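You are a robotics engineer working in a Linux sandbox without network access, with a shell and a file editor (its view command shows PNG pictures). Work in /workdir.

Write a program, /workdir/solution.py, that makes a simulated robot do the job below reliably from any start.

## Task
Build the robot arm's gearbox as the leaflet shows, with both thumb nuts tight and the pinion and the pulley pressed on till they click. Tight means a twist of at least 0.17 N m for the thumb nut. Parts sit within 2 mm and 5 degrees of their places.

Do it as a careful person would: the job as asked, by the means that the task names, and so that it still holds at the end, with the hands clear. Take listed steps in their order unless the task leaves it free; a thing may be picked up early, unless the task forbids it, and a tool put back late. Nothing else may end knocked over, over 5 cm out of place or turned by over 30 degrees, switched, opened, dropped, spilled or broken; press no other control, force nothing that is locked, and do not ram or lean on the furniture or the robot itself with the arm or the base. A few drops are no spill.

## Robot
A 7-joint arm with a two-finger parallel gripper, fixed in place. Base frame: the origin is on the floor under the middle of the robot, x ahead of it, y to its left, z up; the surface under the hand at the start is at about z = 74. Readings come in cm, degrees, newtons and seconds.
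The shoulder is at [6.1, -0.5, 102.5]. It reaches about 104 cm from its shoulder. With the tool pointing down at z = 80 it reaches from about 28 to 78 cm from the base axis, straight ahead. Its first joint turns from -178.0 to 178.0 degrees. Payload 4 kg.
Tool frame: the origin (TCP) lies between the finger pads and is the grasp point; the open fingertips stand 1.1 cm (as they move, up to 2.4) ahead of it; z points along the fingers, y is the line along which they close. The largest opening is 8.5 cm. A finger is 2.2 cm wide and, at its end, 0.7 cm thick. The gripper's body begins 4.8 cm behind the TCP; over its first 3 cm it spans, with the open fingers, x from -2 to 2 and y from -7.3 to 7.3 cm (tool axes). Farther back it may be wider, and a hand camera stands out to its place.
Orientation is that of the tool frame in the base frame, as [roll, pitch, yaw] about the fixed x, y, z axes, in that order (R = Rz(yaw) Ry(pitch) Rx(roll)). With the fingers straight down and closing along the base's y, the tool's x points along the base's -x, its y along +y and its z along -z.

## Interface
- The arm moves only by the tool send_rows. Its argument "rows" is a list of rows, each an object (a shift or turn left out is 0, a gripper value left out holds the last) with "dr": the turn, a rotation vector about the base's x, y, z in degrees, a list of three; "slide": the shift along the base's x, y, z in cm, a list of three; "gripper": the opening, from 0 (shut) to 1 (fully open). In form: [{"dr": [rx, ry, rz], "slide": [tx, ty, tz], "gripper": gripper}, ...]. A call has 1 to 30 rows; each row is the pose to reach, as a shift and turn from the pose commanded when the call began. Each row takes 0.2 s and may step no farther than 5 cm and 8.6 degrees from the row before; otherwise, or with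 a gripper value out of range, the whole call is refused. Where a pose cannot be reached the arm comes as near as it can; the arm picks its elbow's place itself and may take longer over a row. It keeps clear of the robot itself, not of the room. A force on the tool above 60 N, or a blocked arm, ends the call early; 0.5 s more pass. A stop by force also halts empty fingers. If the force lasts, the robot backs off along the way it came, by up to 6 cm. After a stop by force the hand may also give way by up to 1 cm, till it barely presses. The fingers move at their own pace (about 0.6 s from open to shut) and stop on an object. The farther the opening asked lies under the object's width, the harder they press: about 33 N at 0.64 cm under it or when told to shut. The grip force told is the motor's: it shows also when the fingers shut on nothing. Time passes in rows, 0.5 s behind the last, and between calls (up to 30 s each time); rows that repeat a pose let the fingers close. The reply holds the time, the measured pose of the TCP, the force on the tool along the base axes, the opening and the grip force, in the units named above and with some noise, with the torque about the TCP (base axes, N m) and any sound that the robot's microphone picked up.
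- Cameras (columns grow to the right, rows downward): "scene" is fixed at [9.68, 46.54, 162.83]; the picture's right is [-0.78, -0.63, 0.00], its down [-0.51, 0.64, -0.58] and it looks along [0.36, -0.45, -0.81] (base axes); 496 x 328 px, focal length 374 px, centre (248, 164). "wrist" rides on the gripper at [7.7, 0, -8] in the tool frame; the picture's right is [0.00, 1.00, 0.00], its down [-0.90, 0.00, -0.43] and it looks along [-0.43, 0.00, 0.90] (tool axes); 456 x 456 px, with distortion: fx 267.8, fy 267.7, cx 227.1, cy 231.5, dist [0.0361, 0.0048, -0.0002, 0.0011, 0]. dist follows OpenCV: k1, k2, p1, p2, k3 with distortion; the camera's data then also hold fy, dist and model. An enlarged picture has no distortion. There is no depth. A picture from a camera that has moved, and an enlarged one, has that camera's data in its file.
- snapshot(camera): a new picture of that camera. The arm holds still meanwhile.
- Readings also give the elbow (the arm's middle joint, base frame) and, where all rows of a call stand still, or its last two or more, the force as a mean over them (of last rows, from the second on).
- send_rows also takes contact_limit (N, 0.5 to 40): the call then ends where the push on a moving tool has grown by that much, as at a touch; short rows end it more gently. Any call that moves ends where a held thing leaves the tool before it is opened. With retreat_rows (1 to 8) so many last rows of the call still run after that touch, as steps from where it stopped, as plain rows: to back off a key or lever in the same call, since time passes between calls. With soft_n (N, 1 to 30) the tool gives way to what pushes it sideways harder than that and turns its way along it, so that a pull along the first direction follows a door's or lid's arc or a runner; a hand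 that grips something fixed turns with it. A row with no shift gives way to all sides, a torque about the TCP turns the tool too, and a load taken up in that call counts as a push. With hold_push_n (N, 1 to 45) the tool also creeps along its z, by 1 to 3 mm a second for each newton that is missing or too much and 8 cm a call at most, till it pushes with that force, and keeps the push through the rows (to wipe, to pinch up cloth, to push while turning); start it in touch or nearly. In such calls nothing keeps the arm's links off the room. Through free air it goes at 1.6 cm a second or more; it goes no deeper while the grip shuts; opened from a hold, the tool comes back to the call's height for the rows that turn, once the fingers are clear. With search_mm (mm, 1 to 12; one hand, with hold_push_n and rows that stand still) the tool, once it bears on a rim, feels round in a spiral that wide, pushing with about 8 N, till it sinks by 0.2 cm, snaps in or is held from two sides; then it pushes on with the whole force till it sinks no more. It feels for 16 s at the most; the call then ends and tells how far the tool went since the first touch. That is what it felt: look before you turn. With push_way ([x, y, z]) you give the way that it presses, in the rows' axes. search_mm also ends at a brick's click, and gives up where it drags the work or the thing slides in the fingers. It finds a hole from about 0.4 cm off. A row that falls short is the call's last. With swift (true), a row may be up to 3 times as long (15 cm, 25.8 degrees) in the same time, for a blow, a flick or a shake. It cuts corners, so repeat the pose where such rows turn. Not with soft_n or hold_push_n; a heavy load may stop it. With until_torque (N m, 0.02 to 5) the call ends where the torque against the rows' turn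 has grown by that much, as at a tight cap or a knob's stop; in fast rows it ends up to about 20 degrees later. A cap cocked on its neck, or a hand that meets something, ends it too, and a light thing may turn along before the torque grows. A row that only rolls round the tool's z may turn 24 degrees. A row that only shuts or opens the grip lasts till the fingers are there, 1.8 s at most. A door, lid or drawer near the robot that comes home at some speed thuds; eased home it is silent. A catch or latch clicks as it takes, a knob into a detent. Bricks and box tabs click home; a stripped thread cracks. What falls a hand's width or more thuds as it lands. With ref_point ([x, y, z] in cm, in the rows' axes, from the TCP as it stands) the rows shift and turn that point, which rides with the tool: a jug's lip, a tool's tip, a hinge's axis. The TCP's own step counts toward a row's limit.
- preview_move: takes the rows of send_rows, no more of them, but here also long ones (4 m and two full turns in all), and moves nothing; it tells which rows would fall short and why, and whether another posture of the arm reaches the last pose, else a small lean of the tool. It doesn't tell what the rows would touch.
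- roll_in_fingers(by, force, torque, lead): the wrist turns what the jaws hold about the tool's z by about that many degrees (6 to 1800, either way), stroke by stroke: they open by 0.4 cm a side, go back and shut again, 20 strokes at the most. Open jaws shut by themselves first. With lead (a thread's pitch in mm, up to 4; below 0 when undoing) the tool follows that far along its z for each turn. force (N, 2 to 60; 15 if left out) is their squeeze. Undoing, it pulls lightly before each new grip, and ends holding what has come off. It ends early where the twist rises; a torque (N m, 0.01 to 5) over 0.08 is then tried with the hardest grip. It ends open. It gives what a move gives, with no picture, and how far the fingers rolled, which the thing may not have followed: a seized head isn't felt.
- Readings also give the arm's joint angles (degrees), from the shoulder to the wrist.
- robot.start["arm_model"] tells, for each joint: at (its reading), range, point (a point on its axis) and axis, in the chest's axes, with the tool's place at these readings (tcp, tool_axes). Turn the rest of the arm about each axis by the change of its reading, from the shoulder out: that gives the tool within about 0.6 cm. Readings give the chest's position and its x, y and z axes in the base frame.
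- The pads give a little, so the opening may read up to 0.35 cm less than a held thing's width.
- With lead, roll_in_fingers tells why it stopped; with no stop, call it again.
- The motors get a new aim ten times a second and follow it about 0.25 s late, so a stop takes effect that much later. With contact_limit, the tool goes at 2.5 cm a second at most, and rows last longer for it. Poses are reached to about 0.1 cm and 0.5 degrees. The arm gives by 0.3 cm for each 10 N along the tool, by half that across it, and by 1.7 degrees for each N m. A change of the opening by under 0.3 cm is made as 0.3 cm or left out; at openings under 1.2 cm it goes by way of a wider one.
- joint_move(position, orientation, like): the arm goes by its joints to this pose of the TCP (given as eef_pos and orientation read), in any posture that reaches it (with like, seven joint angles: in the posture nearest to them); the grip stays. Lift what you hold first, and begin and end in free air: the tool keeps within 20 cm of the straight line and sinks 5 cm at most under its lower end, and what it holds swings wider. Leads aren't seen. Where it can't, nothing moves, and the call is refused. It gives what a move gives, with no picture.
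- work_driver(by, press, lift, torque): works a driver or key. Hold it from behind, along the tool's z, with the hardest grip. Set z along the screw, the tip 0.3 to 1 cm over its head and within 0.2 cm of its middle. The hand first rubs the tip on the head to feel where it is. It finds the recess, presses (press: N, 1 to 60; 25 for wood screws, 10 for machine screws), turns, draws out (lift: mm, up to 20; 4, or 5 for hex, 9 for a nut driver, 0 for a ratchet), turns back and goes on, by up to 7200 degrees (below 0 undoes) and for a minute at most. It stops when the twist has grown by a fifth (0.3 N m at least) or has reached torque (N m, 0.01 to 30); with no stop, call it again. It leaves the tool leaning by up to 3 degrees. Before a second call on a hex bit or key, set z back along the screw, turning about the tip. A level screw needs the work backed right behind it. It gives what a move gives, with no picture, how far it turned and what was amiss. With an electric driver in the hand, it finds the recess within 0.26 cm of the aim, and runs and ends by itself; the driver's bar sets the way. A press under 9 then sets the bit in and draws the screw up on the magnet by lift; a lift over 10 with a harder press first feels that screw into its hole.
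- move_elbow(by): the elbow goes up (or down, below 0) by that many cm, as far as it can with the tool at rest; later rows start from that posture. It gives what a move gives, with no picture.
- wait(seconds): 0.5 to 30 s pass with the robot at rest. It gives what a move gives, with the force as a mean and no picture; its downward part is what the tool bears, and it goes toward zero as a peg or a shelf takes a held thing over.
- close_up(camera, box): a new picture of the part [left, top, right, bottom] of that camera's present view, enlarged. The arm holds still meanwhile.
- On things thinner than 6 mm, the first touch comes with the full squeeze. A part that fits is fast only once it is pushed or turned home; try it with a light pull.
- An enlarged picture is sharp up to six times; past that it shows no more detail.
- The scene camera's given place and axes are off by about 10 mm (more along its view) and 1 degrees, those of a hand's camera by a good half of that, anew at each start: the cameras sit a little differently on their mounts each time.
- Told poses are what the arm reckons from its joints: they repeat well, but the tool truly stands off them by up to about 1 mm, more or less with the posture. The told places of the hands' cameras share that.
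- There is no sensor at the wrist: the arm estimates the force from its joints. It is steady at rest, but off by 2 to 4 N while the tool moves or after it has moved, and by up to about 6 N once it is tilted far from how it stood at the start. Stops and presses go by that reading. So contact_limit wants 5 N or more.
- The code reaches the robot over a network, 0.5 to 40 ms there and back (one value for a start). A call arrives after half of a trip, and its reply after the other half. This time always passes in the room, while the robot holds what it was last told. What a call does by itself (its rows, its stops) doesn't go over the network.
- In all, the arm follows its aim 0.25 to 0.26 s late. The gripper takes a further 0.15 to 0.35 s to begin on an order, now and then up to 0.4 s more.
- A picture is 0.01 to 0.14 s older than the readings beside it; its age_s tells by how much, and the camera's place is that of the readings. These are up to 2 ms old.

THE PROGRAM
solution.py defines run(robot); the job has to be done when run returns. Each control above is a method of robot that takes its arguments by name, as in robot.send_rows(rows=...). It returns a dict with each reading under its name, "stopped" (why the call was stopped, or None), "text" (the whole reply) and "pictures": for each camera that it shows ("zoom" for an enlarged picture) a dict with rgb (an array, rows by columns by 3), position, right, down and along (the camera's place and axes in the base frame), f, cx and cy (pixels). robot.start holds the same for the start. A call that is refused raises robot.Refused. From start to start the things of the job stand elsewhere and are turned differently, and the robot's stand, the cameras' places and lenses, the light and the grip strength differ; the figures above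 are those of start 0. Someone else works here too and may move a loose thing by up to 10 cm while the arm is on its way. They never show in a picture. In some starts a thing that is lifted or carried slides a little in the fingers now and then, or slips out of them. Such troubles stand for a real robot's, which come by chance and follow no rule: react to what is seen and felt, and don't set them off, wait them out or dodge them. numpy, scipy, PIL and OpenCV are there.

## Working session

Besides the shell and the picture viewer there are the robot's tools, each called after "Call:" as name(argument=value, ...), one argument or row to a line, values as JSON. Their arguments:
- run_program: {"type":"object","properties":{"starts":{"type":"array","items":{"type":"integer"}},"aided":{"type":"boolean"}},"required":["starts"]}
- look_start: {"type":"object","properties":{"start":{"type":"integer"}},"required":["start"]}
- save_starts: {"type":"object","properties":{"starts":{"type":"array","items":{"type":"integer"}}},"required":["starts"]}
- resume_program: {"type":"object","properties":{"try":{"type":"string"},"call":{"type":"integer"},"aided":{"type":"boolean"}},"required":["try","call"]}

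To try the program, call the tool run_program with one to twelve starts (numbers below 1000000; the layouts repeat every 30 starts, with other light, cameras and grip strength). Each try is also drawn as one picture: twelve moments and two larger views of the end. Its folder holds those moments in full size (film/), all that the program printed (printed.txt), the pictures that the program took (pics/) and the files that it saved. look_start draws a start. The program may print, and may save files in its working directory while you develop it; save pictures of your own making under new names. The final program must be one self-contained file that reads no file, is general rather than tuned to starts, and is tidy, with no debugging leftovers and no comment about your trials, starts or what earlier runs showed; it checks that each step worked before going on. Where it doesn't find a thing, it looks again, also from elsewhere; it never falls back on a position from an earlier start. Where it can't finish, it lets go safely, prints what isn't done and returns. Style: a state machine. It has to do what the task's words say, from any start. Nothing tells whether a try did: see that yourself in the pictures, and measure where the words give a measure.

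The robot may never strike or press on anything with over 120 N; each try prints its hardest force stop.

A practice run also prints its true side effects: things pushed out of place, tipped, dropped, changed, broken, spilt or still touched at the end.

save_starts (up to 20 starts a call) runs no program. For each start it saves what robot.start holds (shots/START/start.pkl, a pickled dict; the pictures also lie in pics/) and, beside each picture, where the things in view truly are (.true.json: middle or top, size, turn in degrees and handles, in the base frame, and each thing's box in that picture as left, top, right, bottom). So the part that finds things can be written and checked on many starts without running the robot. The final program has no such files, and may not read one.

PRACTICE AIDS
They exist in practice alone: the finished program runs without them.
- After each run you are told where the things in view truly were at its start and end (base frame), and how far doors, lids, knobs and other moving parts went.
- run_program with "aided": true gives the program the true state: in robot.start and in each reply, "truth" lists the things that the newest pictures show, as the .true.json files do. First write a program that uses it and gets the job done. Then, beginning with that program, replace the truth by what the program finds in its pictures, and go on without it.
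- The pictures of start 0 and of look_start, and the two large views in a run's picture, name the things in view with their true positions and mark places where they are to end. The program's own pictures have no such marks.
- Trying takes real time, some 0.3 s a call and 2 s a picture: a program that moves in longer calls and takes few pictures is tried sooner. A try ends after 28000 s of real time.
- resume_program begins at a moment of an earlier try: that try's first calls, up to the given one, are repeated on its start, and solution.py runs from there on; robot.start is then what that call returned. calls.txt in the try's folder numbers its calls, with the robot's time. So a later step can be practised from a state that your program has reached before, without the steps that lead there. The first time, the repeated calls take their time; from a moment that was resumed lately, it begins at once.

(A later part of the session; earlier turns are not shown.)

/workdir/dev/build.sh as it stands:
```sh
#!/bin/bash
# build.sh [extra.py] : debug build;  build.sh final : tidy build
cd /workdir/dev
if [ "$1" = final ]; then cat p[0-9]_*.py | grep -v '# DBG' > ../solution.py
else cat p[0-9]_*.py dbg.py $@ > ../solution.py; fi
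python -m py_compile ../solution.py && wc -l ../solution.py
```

```bash
cd /workdir/runs; for d in 017_start8 017_start10; do echo == $d; grep -E "\] (exam|laid|HELD|RESULT|TROUBLE|grasp|ELBOW|      )" $d/log.txt | grep -v sabotage | sed -E 's/Grasp\(cost=np.float64\(([-0-9.]{4})[0-9]*\), station=\(array\([^)]*\), (np.float64\()?([-0-9]*)[.0-9]*\)?, /c\1 yaw \3 lean /; s/np.float64//g; s/laying \(\(([-0-9.]*)\), \(([0-9.]{4})[0-9]*\)\)/lay \1 \2/' | cut -c1-200; done | grep -v "lean 0), " | head -130
```

```text
== 017_start8
[8] ELBOW [ 25.   21.2 -34.2  78.6  16.7  61.2 -12.2]
[9]       [ 37.1  18.6 -15.4  79.3   7.   59.9  -5.1] [-0.01 -0.03  0.  ] None
[72] ELBOW [-74.9  68.4 -44.4  82.2 -15.1  48.9 110.7]
[73]       [-56.7  59.1  -8.1  83.  -52.1  63.3 135.8] [ 0.02 -0.    0.02] None
[77] ELBOW [  3.1  19.6  43.9  79.6 -17.5  70.5  14.1]
[78]       [ -6.6  18.   29.   78.9 -11.3  69.4   9.1] [0.08 0.   0.01] None
[83] ELBOW [ -6.2  48.   44.1  71.7 -33.1  72.7 -64.5]
[84]       [-17.5  43.8  20.1  71.  -15.1  67.6 -76.4] [ 0.04 -0.05  0.03] None
[88] exam [ 58.39 -23.9   75.24] 0.25 1.14 T [([51.7, 13.2, 75.1], 0), ([58.3, -23.8, 75.1], 0)]
[95] HELD T [([51.7, 13.1, 78.1], 0), ([58.3, -23.8, 75.1], 0)]
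[100] laid [46.52 14.73 75.18] 0.03 0.16 lean 0.00 [0.01 0.02 0.02] True [ 12.7  39.5 -10.1 108.8  11.6  32.6 -10.5]
[102] RESULT gear on axle 1 OK 2 38
[110] ELBOW [-49.1  84.4 -54.   23.3   2.7  95.2 104.3]
[111]       [-42.   78.9  -2.8  24.6 -45.4  99.6 115.2] [0.02 0.04 0.06] None
[115] ELBOW [ -1.1  31.1  39.6  61.8 -23.2  77.6  14.2]
[116]       [ -5.8  29.8  29.9  61.6 -17.3  76.2  10.6] [-0.01 -0.04 -0.01] None
[122] ELBOW [-17.8  56.6  42.9  52.  -35.1  81.8 -70.1]
[123]       [-29.3  52.9  10.7  50.9  -8.8  76.8 -82.8] [ 0.01 -0.03  0.03] None
[127] exam [ 61.09 -32.6   74.79] 89.82 1.08 T [([61.0, -32.5, 74.7], 90)]
[128] ELBOW [ 21.2  85.7  74.   67.1 -25.3  58.4 -82.2]
[129]       [  -3.3   67.3    6.9   65.7   51.1   67.4 -127. ] [ 0.   -0.05  0.04] None
[129] grasp c-0.4 yaw 256 lean 53), width=1.4, opening=2.8) lay -37.0 0.25 [  -3.3   67.3    6.9   65.7   51.1   67.4 -127. ]
[135] ELBOW [-27.8  74.9 -43.6  46.5  73.6  94.   49.9]
[136]       [-18.9  69.3 -12.7  47.3  46.6  82.3  56.7] [0.05 0.01 0.02] None
[138] laid [ 60.46 -33.93  75.3 ] 0.09 1.24 lean -36.50 [ 0.09 -0.01  0.09] True [-18.8  71.  -12.4  47.1  46.7  81.1  55.8]
[147] HELD T [([60.5, -34.1, 78.2], 0)]
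[152] laid [ 60.43 -33.98  75.23] 0.03 0.20 lean 0.00 [ 0.05 -0.06  0.03] False [-38.6  61.7 -16.   57.7  16.1  62.4  -8.5]
[154] RESULT spacer on axle 3 OK 3 52
[162] ELBOW [-69.4  81.  -72.1  76.1  21.2  56.6  83.8]
[163]       [-49.2  59.8 -17.5  77.2 -41.6  64.2 127. ] [0.05 0.01 0.02] None
[167] ELBOW [  8.6  20.5  35.9  76.6 -14.9  70.9  11.1]
[168]       [-9.  18.9  9.3 75.9 -3.6 69.5  2.4] [-0.03  0.    0.01] None
[177] exam [ 63.09 -10.5   74.8 ] 179.80 1.03 T []
[178] grasp c1.56 yaw 427 lean -37), width=3.36, opening=4.76) lay 53.0 2.36 [ 8.  64.9  3.7 57.1 29.4 78.8 50.7]
[185] laid [ 45.67 -38.23  75.76] 0.08 90.01 lean 53.00 [ 0.01 -0.02  0.05] True [-82.2  72.7 -27.3  65.8 -22.7  70.  126.4]
[197] ELBOW [-24.8  45.5  43.1  76.6 -31.4  69.8 -64.1]
[198]       [-38.9  41.1  15.4  75.6 -11.2  64.6 -78.5] [ 0.01 -0.02  0.01] None
[199] exam [ 46.14 -38.67  75.78] 89.85 1.04 T []
[200] ELBOW [  -1.4   69.6   38.5   67.3   13.7   70.5 -116.8]
[201]       [ -10.3   66.    17.6   66.5   32.6   75.6 -128.9] [-0.01 -0.03  0.02] None
[201] grasp c-0.4 yaw 226 lean 53), width=3.36, opening=4.76) lay -36.5 0.24 [ -10.3   66.    17.6   66.5   32.6   75.6 -128.9]
[208] laid [ 48.25 -35.38  74.79] 0.06 0.78 lean -36.00 [ 0.02 -0.02  0.03] True [-56.   78.9 -26.9  32.    5.9 101.4 -37.4]
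[217] HELD T []
[222] laid [ 48.23 -35.42  74.76] 0.05 0.27 lean 0.00 [ 0.01 -0.07  0.05] True [-54.9  54.1 -27.1  82.4  28.8  50.5 -21.2]
[224] RESULT pulley OK 4 70
[225] ELBOW [-35.8  47.3 -52.  102.8  45.6  53.5  23.7]
[226]       [ -4.5  35.   -1.  104.1   0.2  40.8  63.7] [-0.01  0.01  0.01] None
[228] ELBOW [ 16.5  41.8  30.3 106.5 -31.6  40.1 -27.4]
[229]       [  0.8  39.1   6.5 105.9  -7.2  35.2 -49.4] [ 0.03 -0.03 -0.01] None
[235] ELBOW [-85.4  79.6 -68.3  84.1  20.2  71.9 102. ]
[236]       [-59.7  57.7  -9.8  85.1 -31.6  77.4 146.7] [-0.01 -0.01  0.02] None
[245] ELBOW [-40.8  30.2 -36.  104.2  21.9  52.7  65.2]
[246]       [-20.3  25.5  -6.2 104.9   3.6  49.7  82.6] [-0.    0.03  0.  ] None
[249] ELBOW [  4.5  28.9  41.1 106.2 -23.4  53.5 -62.6]
[250]       [  0.5  27.6  35.  106.2 -19.7  52.2 -66.1] [0.   0.01 0.  ] None
[251] exam [ 45.32 -14.28  74.71] 179.53 0.96 T [([66.6, -7.9, 74.7], 0)]
[253] ELBOW [-82.3  84.  -69.5  87.9  25.6  67.   98.7]
[254]       [-51.   59.2  -2.7  89.3 -38.6  74.  153.8] [-0.01  0.02 -0.  ] None
[254] grasp c1.67 yaw 79 lean 53), width=2.14, opening=3.54) lay -36.5 2.24 [-51.   59.2  -2.7  89.3 -38.6  74.  153.8]
[262] laid [35.14 50.32 75.32] 0.24 89.60 lean -37.00 [ 0.03  0.09 -0.06] False [84.  63.3 10.2 66.9 28.6 65.9 56. ]
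[271] ELBOW [ 72.9  47.   33.1  68.9 -24.9  71.  -70.4]
[272]       [ 62.1  44.5  10.6  68.3  -7.9  67.8 -81.6] [ 0.05 -0.04 -0.  ] None
[275] ELBOW [ 47.8  49.  -32.6  66.4  25.3  71.5  71. ]
[276]       [ 54.5  46.2 -17.4  66.8  13.3  69.   78.5] [-0.02  0.04  0.05] None
[277] exam [35.26 50.68 75.15] 90.36 0.92 T [([66.6, -7.9, 74.7], 0)]
[279] grasp c-0.3 yaw -28 lean -37), width=2.14, opening=3.54) lay 53.0 0.36 [ 42.7  61.2   3.9  64.6 -39.3  74.2 -51.4]
[284] ELBOW [ 103.9   76.3   48.4   61.7    2.8   70.8 -110.6]
[285]       [  92.7   70.4   19.7   60.5   30.3   75.8 -126.6] [ 0.04 -0.01 -0.02] None
[287] laid [35.15 50.24 74.68] -0.04 1.91 lean 53.00 [ 0.05  0.02 -0.09] False [  92.7   72.6   19.8   59.7   30.    75.  -127.5]
[290] ELBOW [ 43.   53.9 -34.4  73.   31.1  62.3 -21. ]
[291]       [55.1 49.3 -9.2 73.8  8.3 57.6 -5.9] [-0.01 -0.    0.01] None
[297] HELD T [([66.6, -7.9, 74.7], 0)]
[302] laid [35.11 50.27 74.69] -0.01 0.22 lean 0.00 [ 0.01  0.05 -0.01] False [55.2 53.7 -8.7 75.7  9.2 51.2 -6.2]
[304] RESULT thumb nut 1 OK 4 80
[312] ELBOW [ 72.6  73.   75.5 108.8 -21.   47.3 -81.7]
[313]       [  37.8   46.4   11.   107.    47.4   61.3 -147.6] [-0.01  0.04 -0.  ] None
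[320] ELBOW [  8.1  31.5  33.3  96.2 -20.   58.3  18.5]
[321]       [  1.8  30.   23.5  95.9 -14.   56.9  13. ] [-0.01 -0.04  0.02] None
[323] ELBOW [ 14.   31.   46.9 102.3 -26.1  58.3 -60.6]
[324]       [  1.5  27.   27.3 101.8 -14.7  54.7 -71.7] [ 0.02 -0.    0.01] None
[328] exam [ 48.23 -10.09  76.11] 0.30 1.27 T [([48.1, -10.0, 76.0], 0)]
[335] HELD T [([48.2, -10.0, 79.1], 0)]
[340] laid [ 45.4  -17.46  76.11] 0.10 0.27 lean 0.00 [0.02 0.03 0.1 ] True [-25.9  38.8  -2.6 108.9   3.1  32.4  -2.7]
[342] RESULT output gear OK 2 38
[350] ELBOW [-19.7  71.9 -64.   92.2  11.6  64.6 103.8]
[351]       [  7.   51.8  -9.9  93.4 -35.   73.9 146.8] [0.   0.01 0.11] None
[358] ELBOW [ 29.3  33.9 -30.4  95.2  19.9  56.4 -17.4]
[359]       [ 33.1  32.6 -24.3  95.4  15.7  55.4 -13.7] [-0.02  0.01 -0.1 ] None
[364] ELBOW [ 21.9  35.8 -48.1 100.4  30.8  57.9  58. ]
[365]       [ 37.5  28.9 -22.5 101.1  13.4  52.6  73.8] [-0.02  0.   -0.02] None
[366] exam [34.38 32.79 75.21] 89.89 0.81 T [([34.3, 32.8, 75.1], 90)]
[367] grasp c1.18 yaw -0 lean 8), width=(1.4), opening=(2.8)) lay 0.0 2.00 [ 69.2  35.7  22.1 114.1 -14.2  27.9 -40.2]
[374] laid [53.58 21.11 75.28] 0.13 89.62 lean 0.00 [-0.02 -0.03  0.13] True [ 33.4  48.   16.1  90.5 -17.1  43.9  14.2]
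[383] ELBOW [ 44.6  41.2  42.5  84.8 -29.4  65.6 -62.9]
[384]       [ 35.3  37.8  25.6  84.5 -17.6  61.8 -72.1] [ 0.02 -0.07  0.01] None
[388] exam [53.62 20.98 75.18] 89.87 0.89 T [([53.6, 21.0, 75.1], 90)]
[389] ELBOW [-25.   72.1 -44.4  75.2  -7.5  63.6 115.8]
[390]       [ -6.6  62.9  -5.3  76.4 -43.4  74.8 140.6] [-0.02 -0.   -0.01] None
[390] grasp c-0.3 yaw 112 lean 53), width=2.25, opening=3.65) lay -37.0 0.24 [ -6.6  62.9  -5.3  76.4 -43.4  74.8 140.6]
[395] ELBOW [ 25.3  73.4  39.7  44.9 -48.4 107.1 -12.9]
[396]       [ 16.8  70.4  11.7  44.2 -26.3  99.9 -22.2] [ 0.   -0.03  0.01] None
[398] laid [53.63 21.14 74.76] 0.03 1.53 lean -36.50 [ 0.02 -0.02  0.03] True [ 16.8  72.1  11.6  44.1 -26.4  98.4 -21.8]
[407] HELD T [([53.7, 21.0, 77.7], 180)]
[412] laid [53.61 21.16 74.72] 0.02 0.14 lean 0.50 [0.   0.01 0.02] True [ 29.7  47.2   9.9  91.4 -11.   41.9   9.5]
[414] RESULT pinion OK 4 72
[422] ELBOW [  30.9   70.6   67.5   94.8  -12.9   66.7 -101.5]
[423]       [   2.9   51.6   12.4   93.6   32.4   73.7 -145.7] [ 0.02 -0.03  0.02] None
[427] ELBOW [ 11.7  -7.3  39.2 104.1   6.7  65.6  -7. ]
[428]       [ 11.6  -7.3  39.1 104.1   6.8  65.6  -7.1] [-0.    0.04  0.01] None
[432] ELBOW [ -6.6  30.3  38.4 102.5 -22.7  55.2  22. ]
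[433]       [-10.   29.1  32.9 102.5 -19.4  54.   18.8] [ 0.01  0.01 -0.03] None
[435] ELBOW [  2.2  31.9  57.1 108.8 -32.   56.8 -53.4]
[436]       [-14.2  25.3  31.1 108.1 -16.4  51.1 -69.2] [0.02 0.05 0.01] None
[440] exam [ 40.12 -21.71  74.49] 89.86 0.69 T [([40.1, -21.7, 74.4], 90), ([55.6, -15.0, 77.3], 0), ([56.5, -19.3, 77.3], 0)]
[441] grasp c-0.0 yaw 45 lean -37), width=0.8, opening=2.2) lay 53.0 0.39 [-4.9 49.6  6.1 98.9 30.4 58.2 32.8]
[446] ELBOW [-95.2  68.5 -47.8  92.4  -3.6  56.8 118.1]
[447]       [-72.9  56.7  -7.4  93.4 -40.6  68.8 149.9] [-0.02  0.02  0.01] None
[449] laid [ 40.94 -25.3   77.  ] 0.10 1.02 lean 53.00 [ 0.06 -0.03  0.09] True [-72.3  59.   -6.7  92.7 -41.1  67.9 151. ]
[452] ELBOW [ 11.2  43.2  49.8  85.7 -34.5  67.3   4.5]
[453]       [ -6.8  36.6  16.6  84.9 -11.2  60.  -14. ] [ 0.05 -0.03  0.04] None
[459] HELD T [([41.0, -25.3, 76.9], 0), ([55.6, -15.0, 80.3], 0), ([56.5, -19.3, 77.3], 0)]
[464] laid [ 64.78 -16.8   76.9 ] -0.01 0.12 lean 0.00 [ 0.03  0.01 -0.01] False [-11.8  54.9   9.2  67.1  -8.8  58.6   6. ]
[466] RESULT axle 1 OK 3 52
[468] TROUBLE the short spacer is not where it was None T [([44.6, -10.0, 74.7], 90), ([70.5, -12.7, 74.6], 0)]
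[479] exam [ 44.65 -10.07  74.71] 89.93 0.97 T [([44.6, -10.0, 74.7], 90), ([70.5, -12.7, 74.6], 0)]
[480] grasp c-0.2 yaw 35 lean -15), width=1.4, opening=2.8) lay 53.0 0.82 [-10.4  41.6  -6.1 102.5  18.3  49.4  26.9]
[486] ELBOW [  58.6   71.3   55.    95.2   -4.9   55.1 -109.9]
[487]       [  37.3   58.6   16.1   94.2   34.9   63.3 -145.1] [ 0.01 -0.02  0.07] None
[489] laid [48.96 -3.01 74.87] 0.05 22.22 lean 53.00 [-0.03 -0.01 -0.11] False [  37.5   61.4   16.3   93.6   34.6   61.7 -146.3]
```

```bash
cd /workdir/dev && ./build.sh && wc -l p*.py && cat p0_base.py p1_arm.py
```

```text
2083 ../solution.py
    66 p0_base.py
   182 p1_arm.py
   343 p2_shapes.py
   297 p3_vision.py
    64 p4_eyes.py
   200 p5_room.py
   261 p6_survey.py
   621 p7_job.py
  2034 total
"""Builds the gearbox of the leaflet with the wrist camera and a parallel gripper.

Lengths are in cm, angles in degrees and forces in newtons, in the robot's base frame.
"""
import copy
import itertools
import math
import re
from dataclasses import dataclass, field
from functools import cached_property, lru_cache
from typing import NamedTuple

import cv2
import numpy as np
from scipy.optimize import least_squares
from scipy.spatial.transform import Rotation

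TABLE = 74.0
UP = np.array([0.0, 0.0, 1.0])


class Trouble(Exception):
    """A step cannot be done."""


# ---------------------------------------------------------------- geometry

def turn(vector):
    """The rotation matrix of a rotation vector."""
    return cv2.Rodrigues(np.radians(np.asarray(vector, float)))[0]


def turn_vector(matrix):
    return Rotation.from_matrix(matrix).as_rotvec(degrees=True)


def wrap(angle, period=360.0):
    return (angle + period / 2) % period - period / 2


def heading(angle):
    return np.array([math.cos(math.radians(angle)), math.sin(math.radians(angle)), 0.0])


def bearing_of(vector):
    return math.degrees(math.atan2(vector[1], vector[0]))


def at_height(point, z):
    return np.array([point[0], point[1], z], float)


def apart(a, b):
    """The distance of two points as seen from above."""
    return math.hypot(a[0] - b[0], a[1] - b[1])


def unit(vector):
    return vector / np.linalg.norm(vector, axis=-1, keepdims=True)


def hand_axes(yaw, lean=0.0):
    """Tool axes with the camera toward yaw and the fingers leaning that way, closing level."""
    along = heading(yaw)
    return np.column_stack([along, np.cross(-UP, along), -UP]) @ turn([0, lean, 0])


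# ---------------------------------------------------------------- the arm

SHOULDER = np.array([6.1, 0.0, 102.5])
UPPER_ARM, FOREARM, HAND_LENGTH = 42.08, 31.43, 30.95
FULL_OPENING = 8.5


def azimuth(point):
    return bearing_of(np.asarray(point) - SHOULDER)


def tip_reach(opening):
    """How far the fingertips stand ahead of the TCP."""
    return float(np.interp(opening, [0, 1.7, 2.6, 3.8, 5.1, 6.8, 8.5],
                           [2.38, 2.42, 2.39, 2.29, 2.08, 1.66, 1.09]))


def posture(position, axes, leeway=0.0):
    """Joint angles with the elbow up for this pose, or None if it is not well within reach."""
    span = position - HAND_LENGTH * axes[:, 2] - SHOULDER
    length = np.linalg.norm(span)
    if not 26 - leeway < length < 72.3 + leeway or math.hypot(span[0], span[1]) < 16 - leeway:
        return None
    swing = bearing_of(span)
    rise = math.asin(span[2] / length) + math.acos(
        (UPPER_ARM ** 2 + length ** 2 - FOREARM ** 2) / (2 * UPPER_ARM * length))
    upper = math.cos(rise) * heading(swing) + math.sin(rise) * UP
    fore = unit(span - UPPER_ARM * upper)
    side = heading(swing + 90)
    wrist = np.column_stack([np.cross(side, fore), side, fore]).T @ axes
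    joints = np.array([swing, 90 - math.degrees(rise), 0.0, math.degrees(math.acos(upper @ fore)),
                       -bearing_of(wrist[:, 2]), math.degrees(math.acos(np.clip(wrist[2, 2], -1, 1))),
                       wrap(180 - math.degrees(math.atan2(wrist[2, 1], -wrist[2, 0])))])
    free = (abs(joints[4]) < 80 + 15 * leeway and 8 - 5 * leeway < joints[5] < 113 + 3 * leeway
            and abs(joints[6]) < 158 + 12 * leeway)
    return joints if free else None


def within_reach(point, yaw, lean, limit=99.0):
    """The station at this point, drawn toward the robot as far as its reach or the limit asks."""
    for out in np.arange(min(apart(point, SHOULDER), limit), 20.0, -0.5):
        place = at_height(SHOULDER + out * heading(azimuth(point)), point[2])
        if posture(place, hand_axes(yaw, lean)) is not None:
            return place, yaw, lean
    return np.asarray(point, float), yaw, lean


def arc(start, end, step=4.5):
    """The poses between two stations (position, yaw, lean), on a way round the robot's base."""
    first, last = (np.array([azimuth(point), apart(point, SHOULDER), point[2], yaw, lean])
                   for point, yaw, lean in (start, end))
    last[3] = last[0] + wrap(last[3] - last[0])
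    change = last - first
    length = np.linalg.norm([math.radians(change[0]) * max(first[1], last[1]), change[1], change[2]])
    count = max(1, math.ceil(max(length, 0.6 * math.hypot(change[3], change[4])) / step))
    stations = first + change * np.linspace(0, 1, count + 1)[1:, None]
    return [(at_height(SHOULDER + out * heading(around), z), hand_axes(yaw, lean))
            for around, out, z, yaw, lean in stations]


class Arm:
    """Moves the hand to absolute poses and keeps the latest readings."""

    def __init__(self, robot):
        self.robot = robot
        self.clicks = 0
        self.read(robot.start)
        self.aim, self.aim_axes = self.position.copy(), self.axes.copy()

    def read(self, reply):
        self.reply = reply
        self.position = np.array(reply["eef_pos"], float)
        self.axes = Rotation.from_euler("xyz", reply["orientation"], degrees=True).as_matrix()
        self.force = np.array(reply["force"], float)
        self.width = reply["width"]
        self.joints = np.array(reply["joint angles"], float)
        self.stopped = reply["stopped"]
        self.clicks += bool(re.search(r"heard:.*(snap|click)", reply["text"]))

    @property
    def yaw(self):
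        """The way the camera side points, counted so that the wrist never passes its stop."""
        middle = self.joints[0] + self.joints[6]
        return middle + wrap(bearing_of(self.axes[:, 1]) + 90 - middle)

    @property
    def lean(self):
        return math.degrees(math.atan2(self.axes[2, 0], -self.axes[2, 2]))

    @property
    def station(self):
        return self.aim, self.yaw, self.lean

    @property
    def twisted(self):
        """Whether the wrist has flipped out of the posture."""
        return abs(self.joints[4]) > 110 or self.joints[5] < -10

    def trust_readings(self, share=1.0):
        """Draws the pose believed to be commanded toward the measured one."""
        self.aim = self.aim + share * (self.position - self.aim)
        self.aim_axes = turn(share * turn_vector(self.axes @ self.aim_axes.T)) @ self.aim_axes

    def follow(self, poses, opening=None, **options):
        """Runs through poses, one a row; says whether all were run."""
        while poses:
            batch, poses = poses[:30], poses[30:]
            rows = []
            for position, axes in batch:
                rows.append({"slide": (position - self.aim).tolist(),
                             "dr": turn_vector(axes @ self.aim_axes.T).tolist()})
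                if opening is not None:
                    rows[-1]["gripper"] = min(max(opening / FULL_OPENING, 0.0), 1.0)
            self.read(self.robot.send_rows(rows=rows, **options))
            if "out of reach" in self.reply["text"]:
                self.trust_readings()
                return False
            if self.stopped:
                line = batch[-1][0] - self.aim
                gone = (self.position - self.aim) @ line / max(line @ line, 1e-9)
                self.aim = self.aim + gone * line
                if np.linalg.norm(self.aim - self.position) > 0.3:
                    self.aim = self.position.copy()
                if np.linalg.norm(turn_vector(batch[-1][1] @ self.aim_axes.T)) > 1.0:
                    self.aim_axes = self.axes.copy()
                return False
            self.aim, self.aim_axes = batch[-1]
        return True

    def line(self, position, axes=None, step=4.5, opening=None, **options):
        """A straight move with the shortest turn."""
        axes = self.aim_axes if axes is None else axes
        shift, twist = np.asarray(position, float) - self.aim, turn_vector(axes @ self.aim_axes.T)
        count = max(1, math.ceil(np.linalg.norm(shift) / step), math.ceil(np.linalg.norm(twist) / 8))
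        return self.follow([(self.aim + shift * k / count, turn(twist * k / count) @ self.aim_axes)
                            for k in range(1, count + 1)], opening, **options)

    def swing(self, stations, opening=None):
        """A move through free air, by way of stations (position, yaw, lean)."""
        poses, start = [], self.station
        for end in stations:
            if np.linalg.norm(end[0] - start[0]) + abs(wrap(end[1] - start[1])) + abs(end[2] - start[2]) > 0.5:
                poses += arc(start, end)
                poses.append(poses[-1])
                start = (end[0], azimuth(end[0]) + wrap(end[1] - azimuth(end[0])), end[2])
        poses[-1:] = [(end[0], hand_axes(*end[1:]))]
        parts = math.ceil(len(poses) / 24)
        done = all(self.follow(poses[len(poses) * k // parts:len(poses) * (k + 1) // parts], opening)
                   for k in range(parts))
        self.trust_readings(0.3 if np.linalg.norm(self.position - self.aim) < 0.3 else 0.0)
        return done

    def unfold(self, position, yaw, lean):
        """Takes up the elbow-up posture that all later moves keep."""
        axes = hand_axes(yaw, lean)
        self.read(self.robot.joint_move(
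            position=np.asarray(position, float).tolist(), like=posture(position, axes).tolist(),
            orientation=Rotation.from_matrix(axes).as_euler("xyz", degrees=True).tolist()))
        self.trust_readings()

    def lift_elbow(self):
        """Brings back an elbow that has wandered aside."""
        if abs(self.joints[2]) > 30:
            note("ELBOW", self.joints)  # DBG
            self.read(self.robot.move_elbow(by=30))
            note("     ", self.joints, self.position - self.aim, self.stopped)  # DBG

    def push(self, force, rows=10, **options):
        """Bears down with a force."""
        self.read(self.robot.send_rows(rows=[{}] * rows, hold_push_n=force, **options))
        self.trust_readings()

    def rise(self, height, step=1.0):
        done = self.line(self.aim + height * UP, step=step)
        if np.linalg.norm(self.position - self.aim) > 0.2:
            self.trust_readings()
        return done

    def grip(self, opening):
        self.read(self.robot.send_rows(rows=[{"gripper": min(max(opening / FULL_OPENING, 0.0), 1.0)}]))
```

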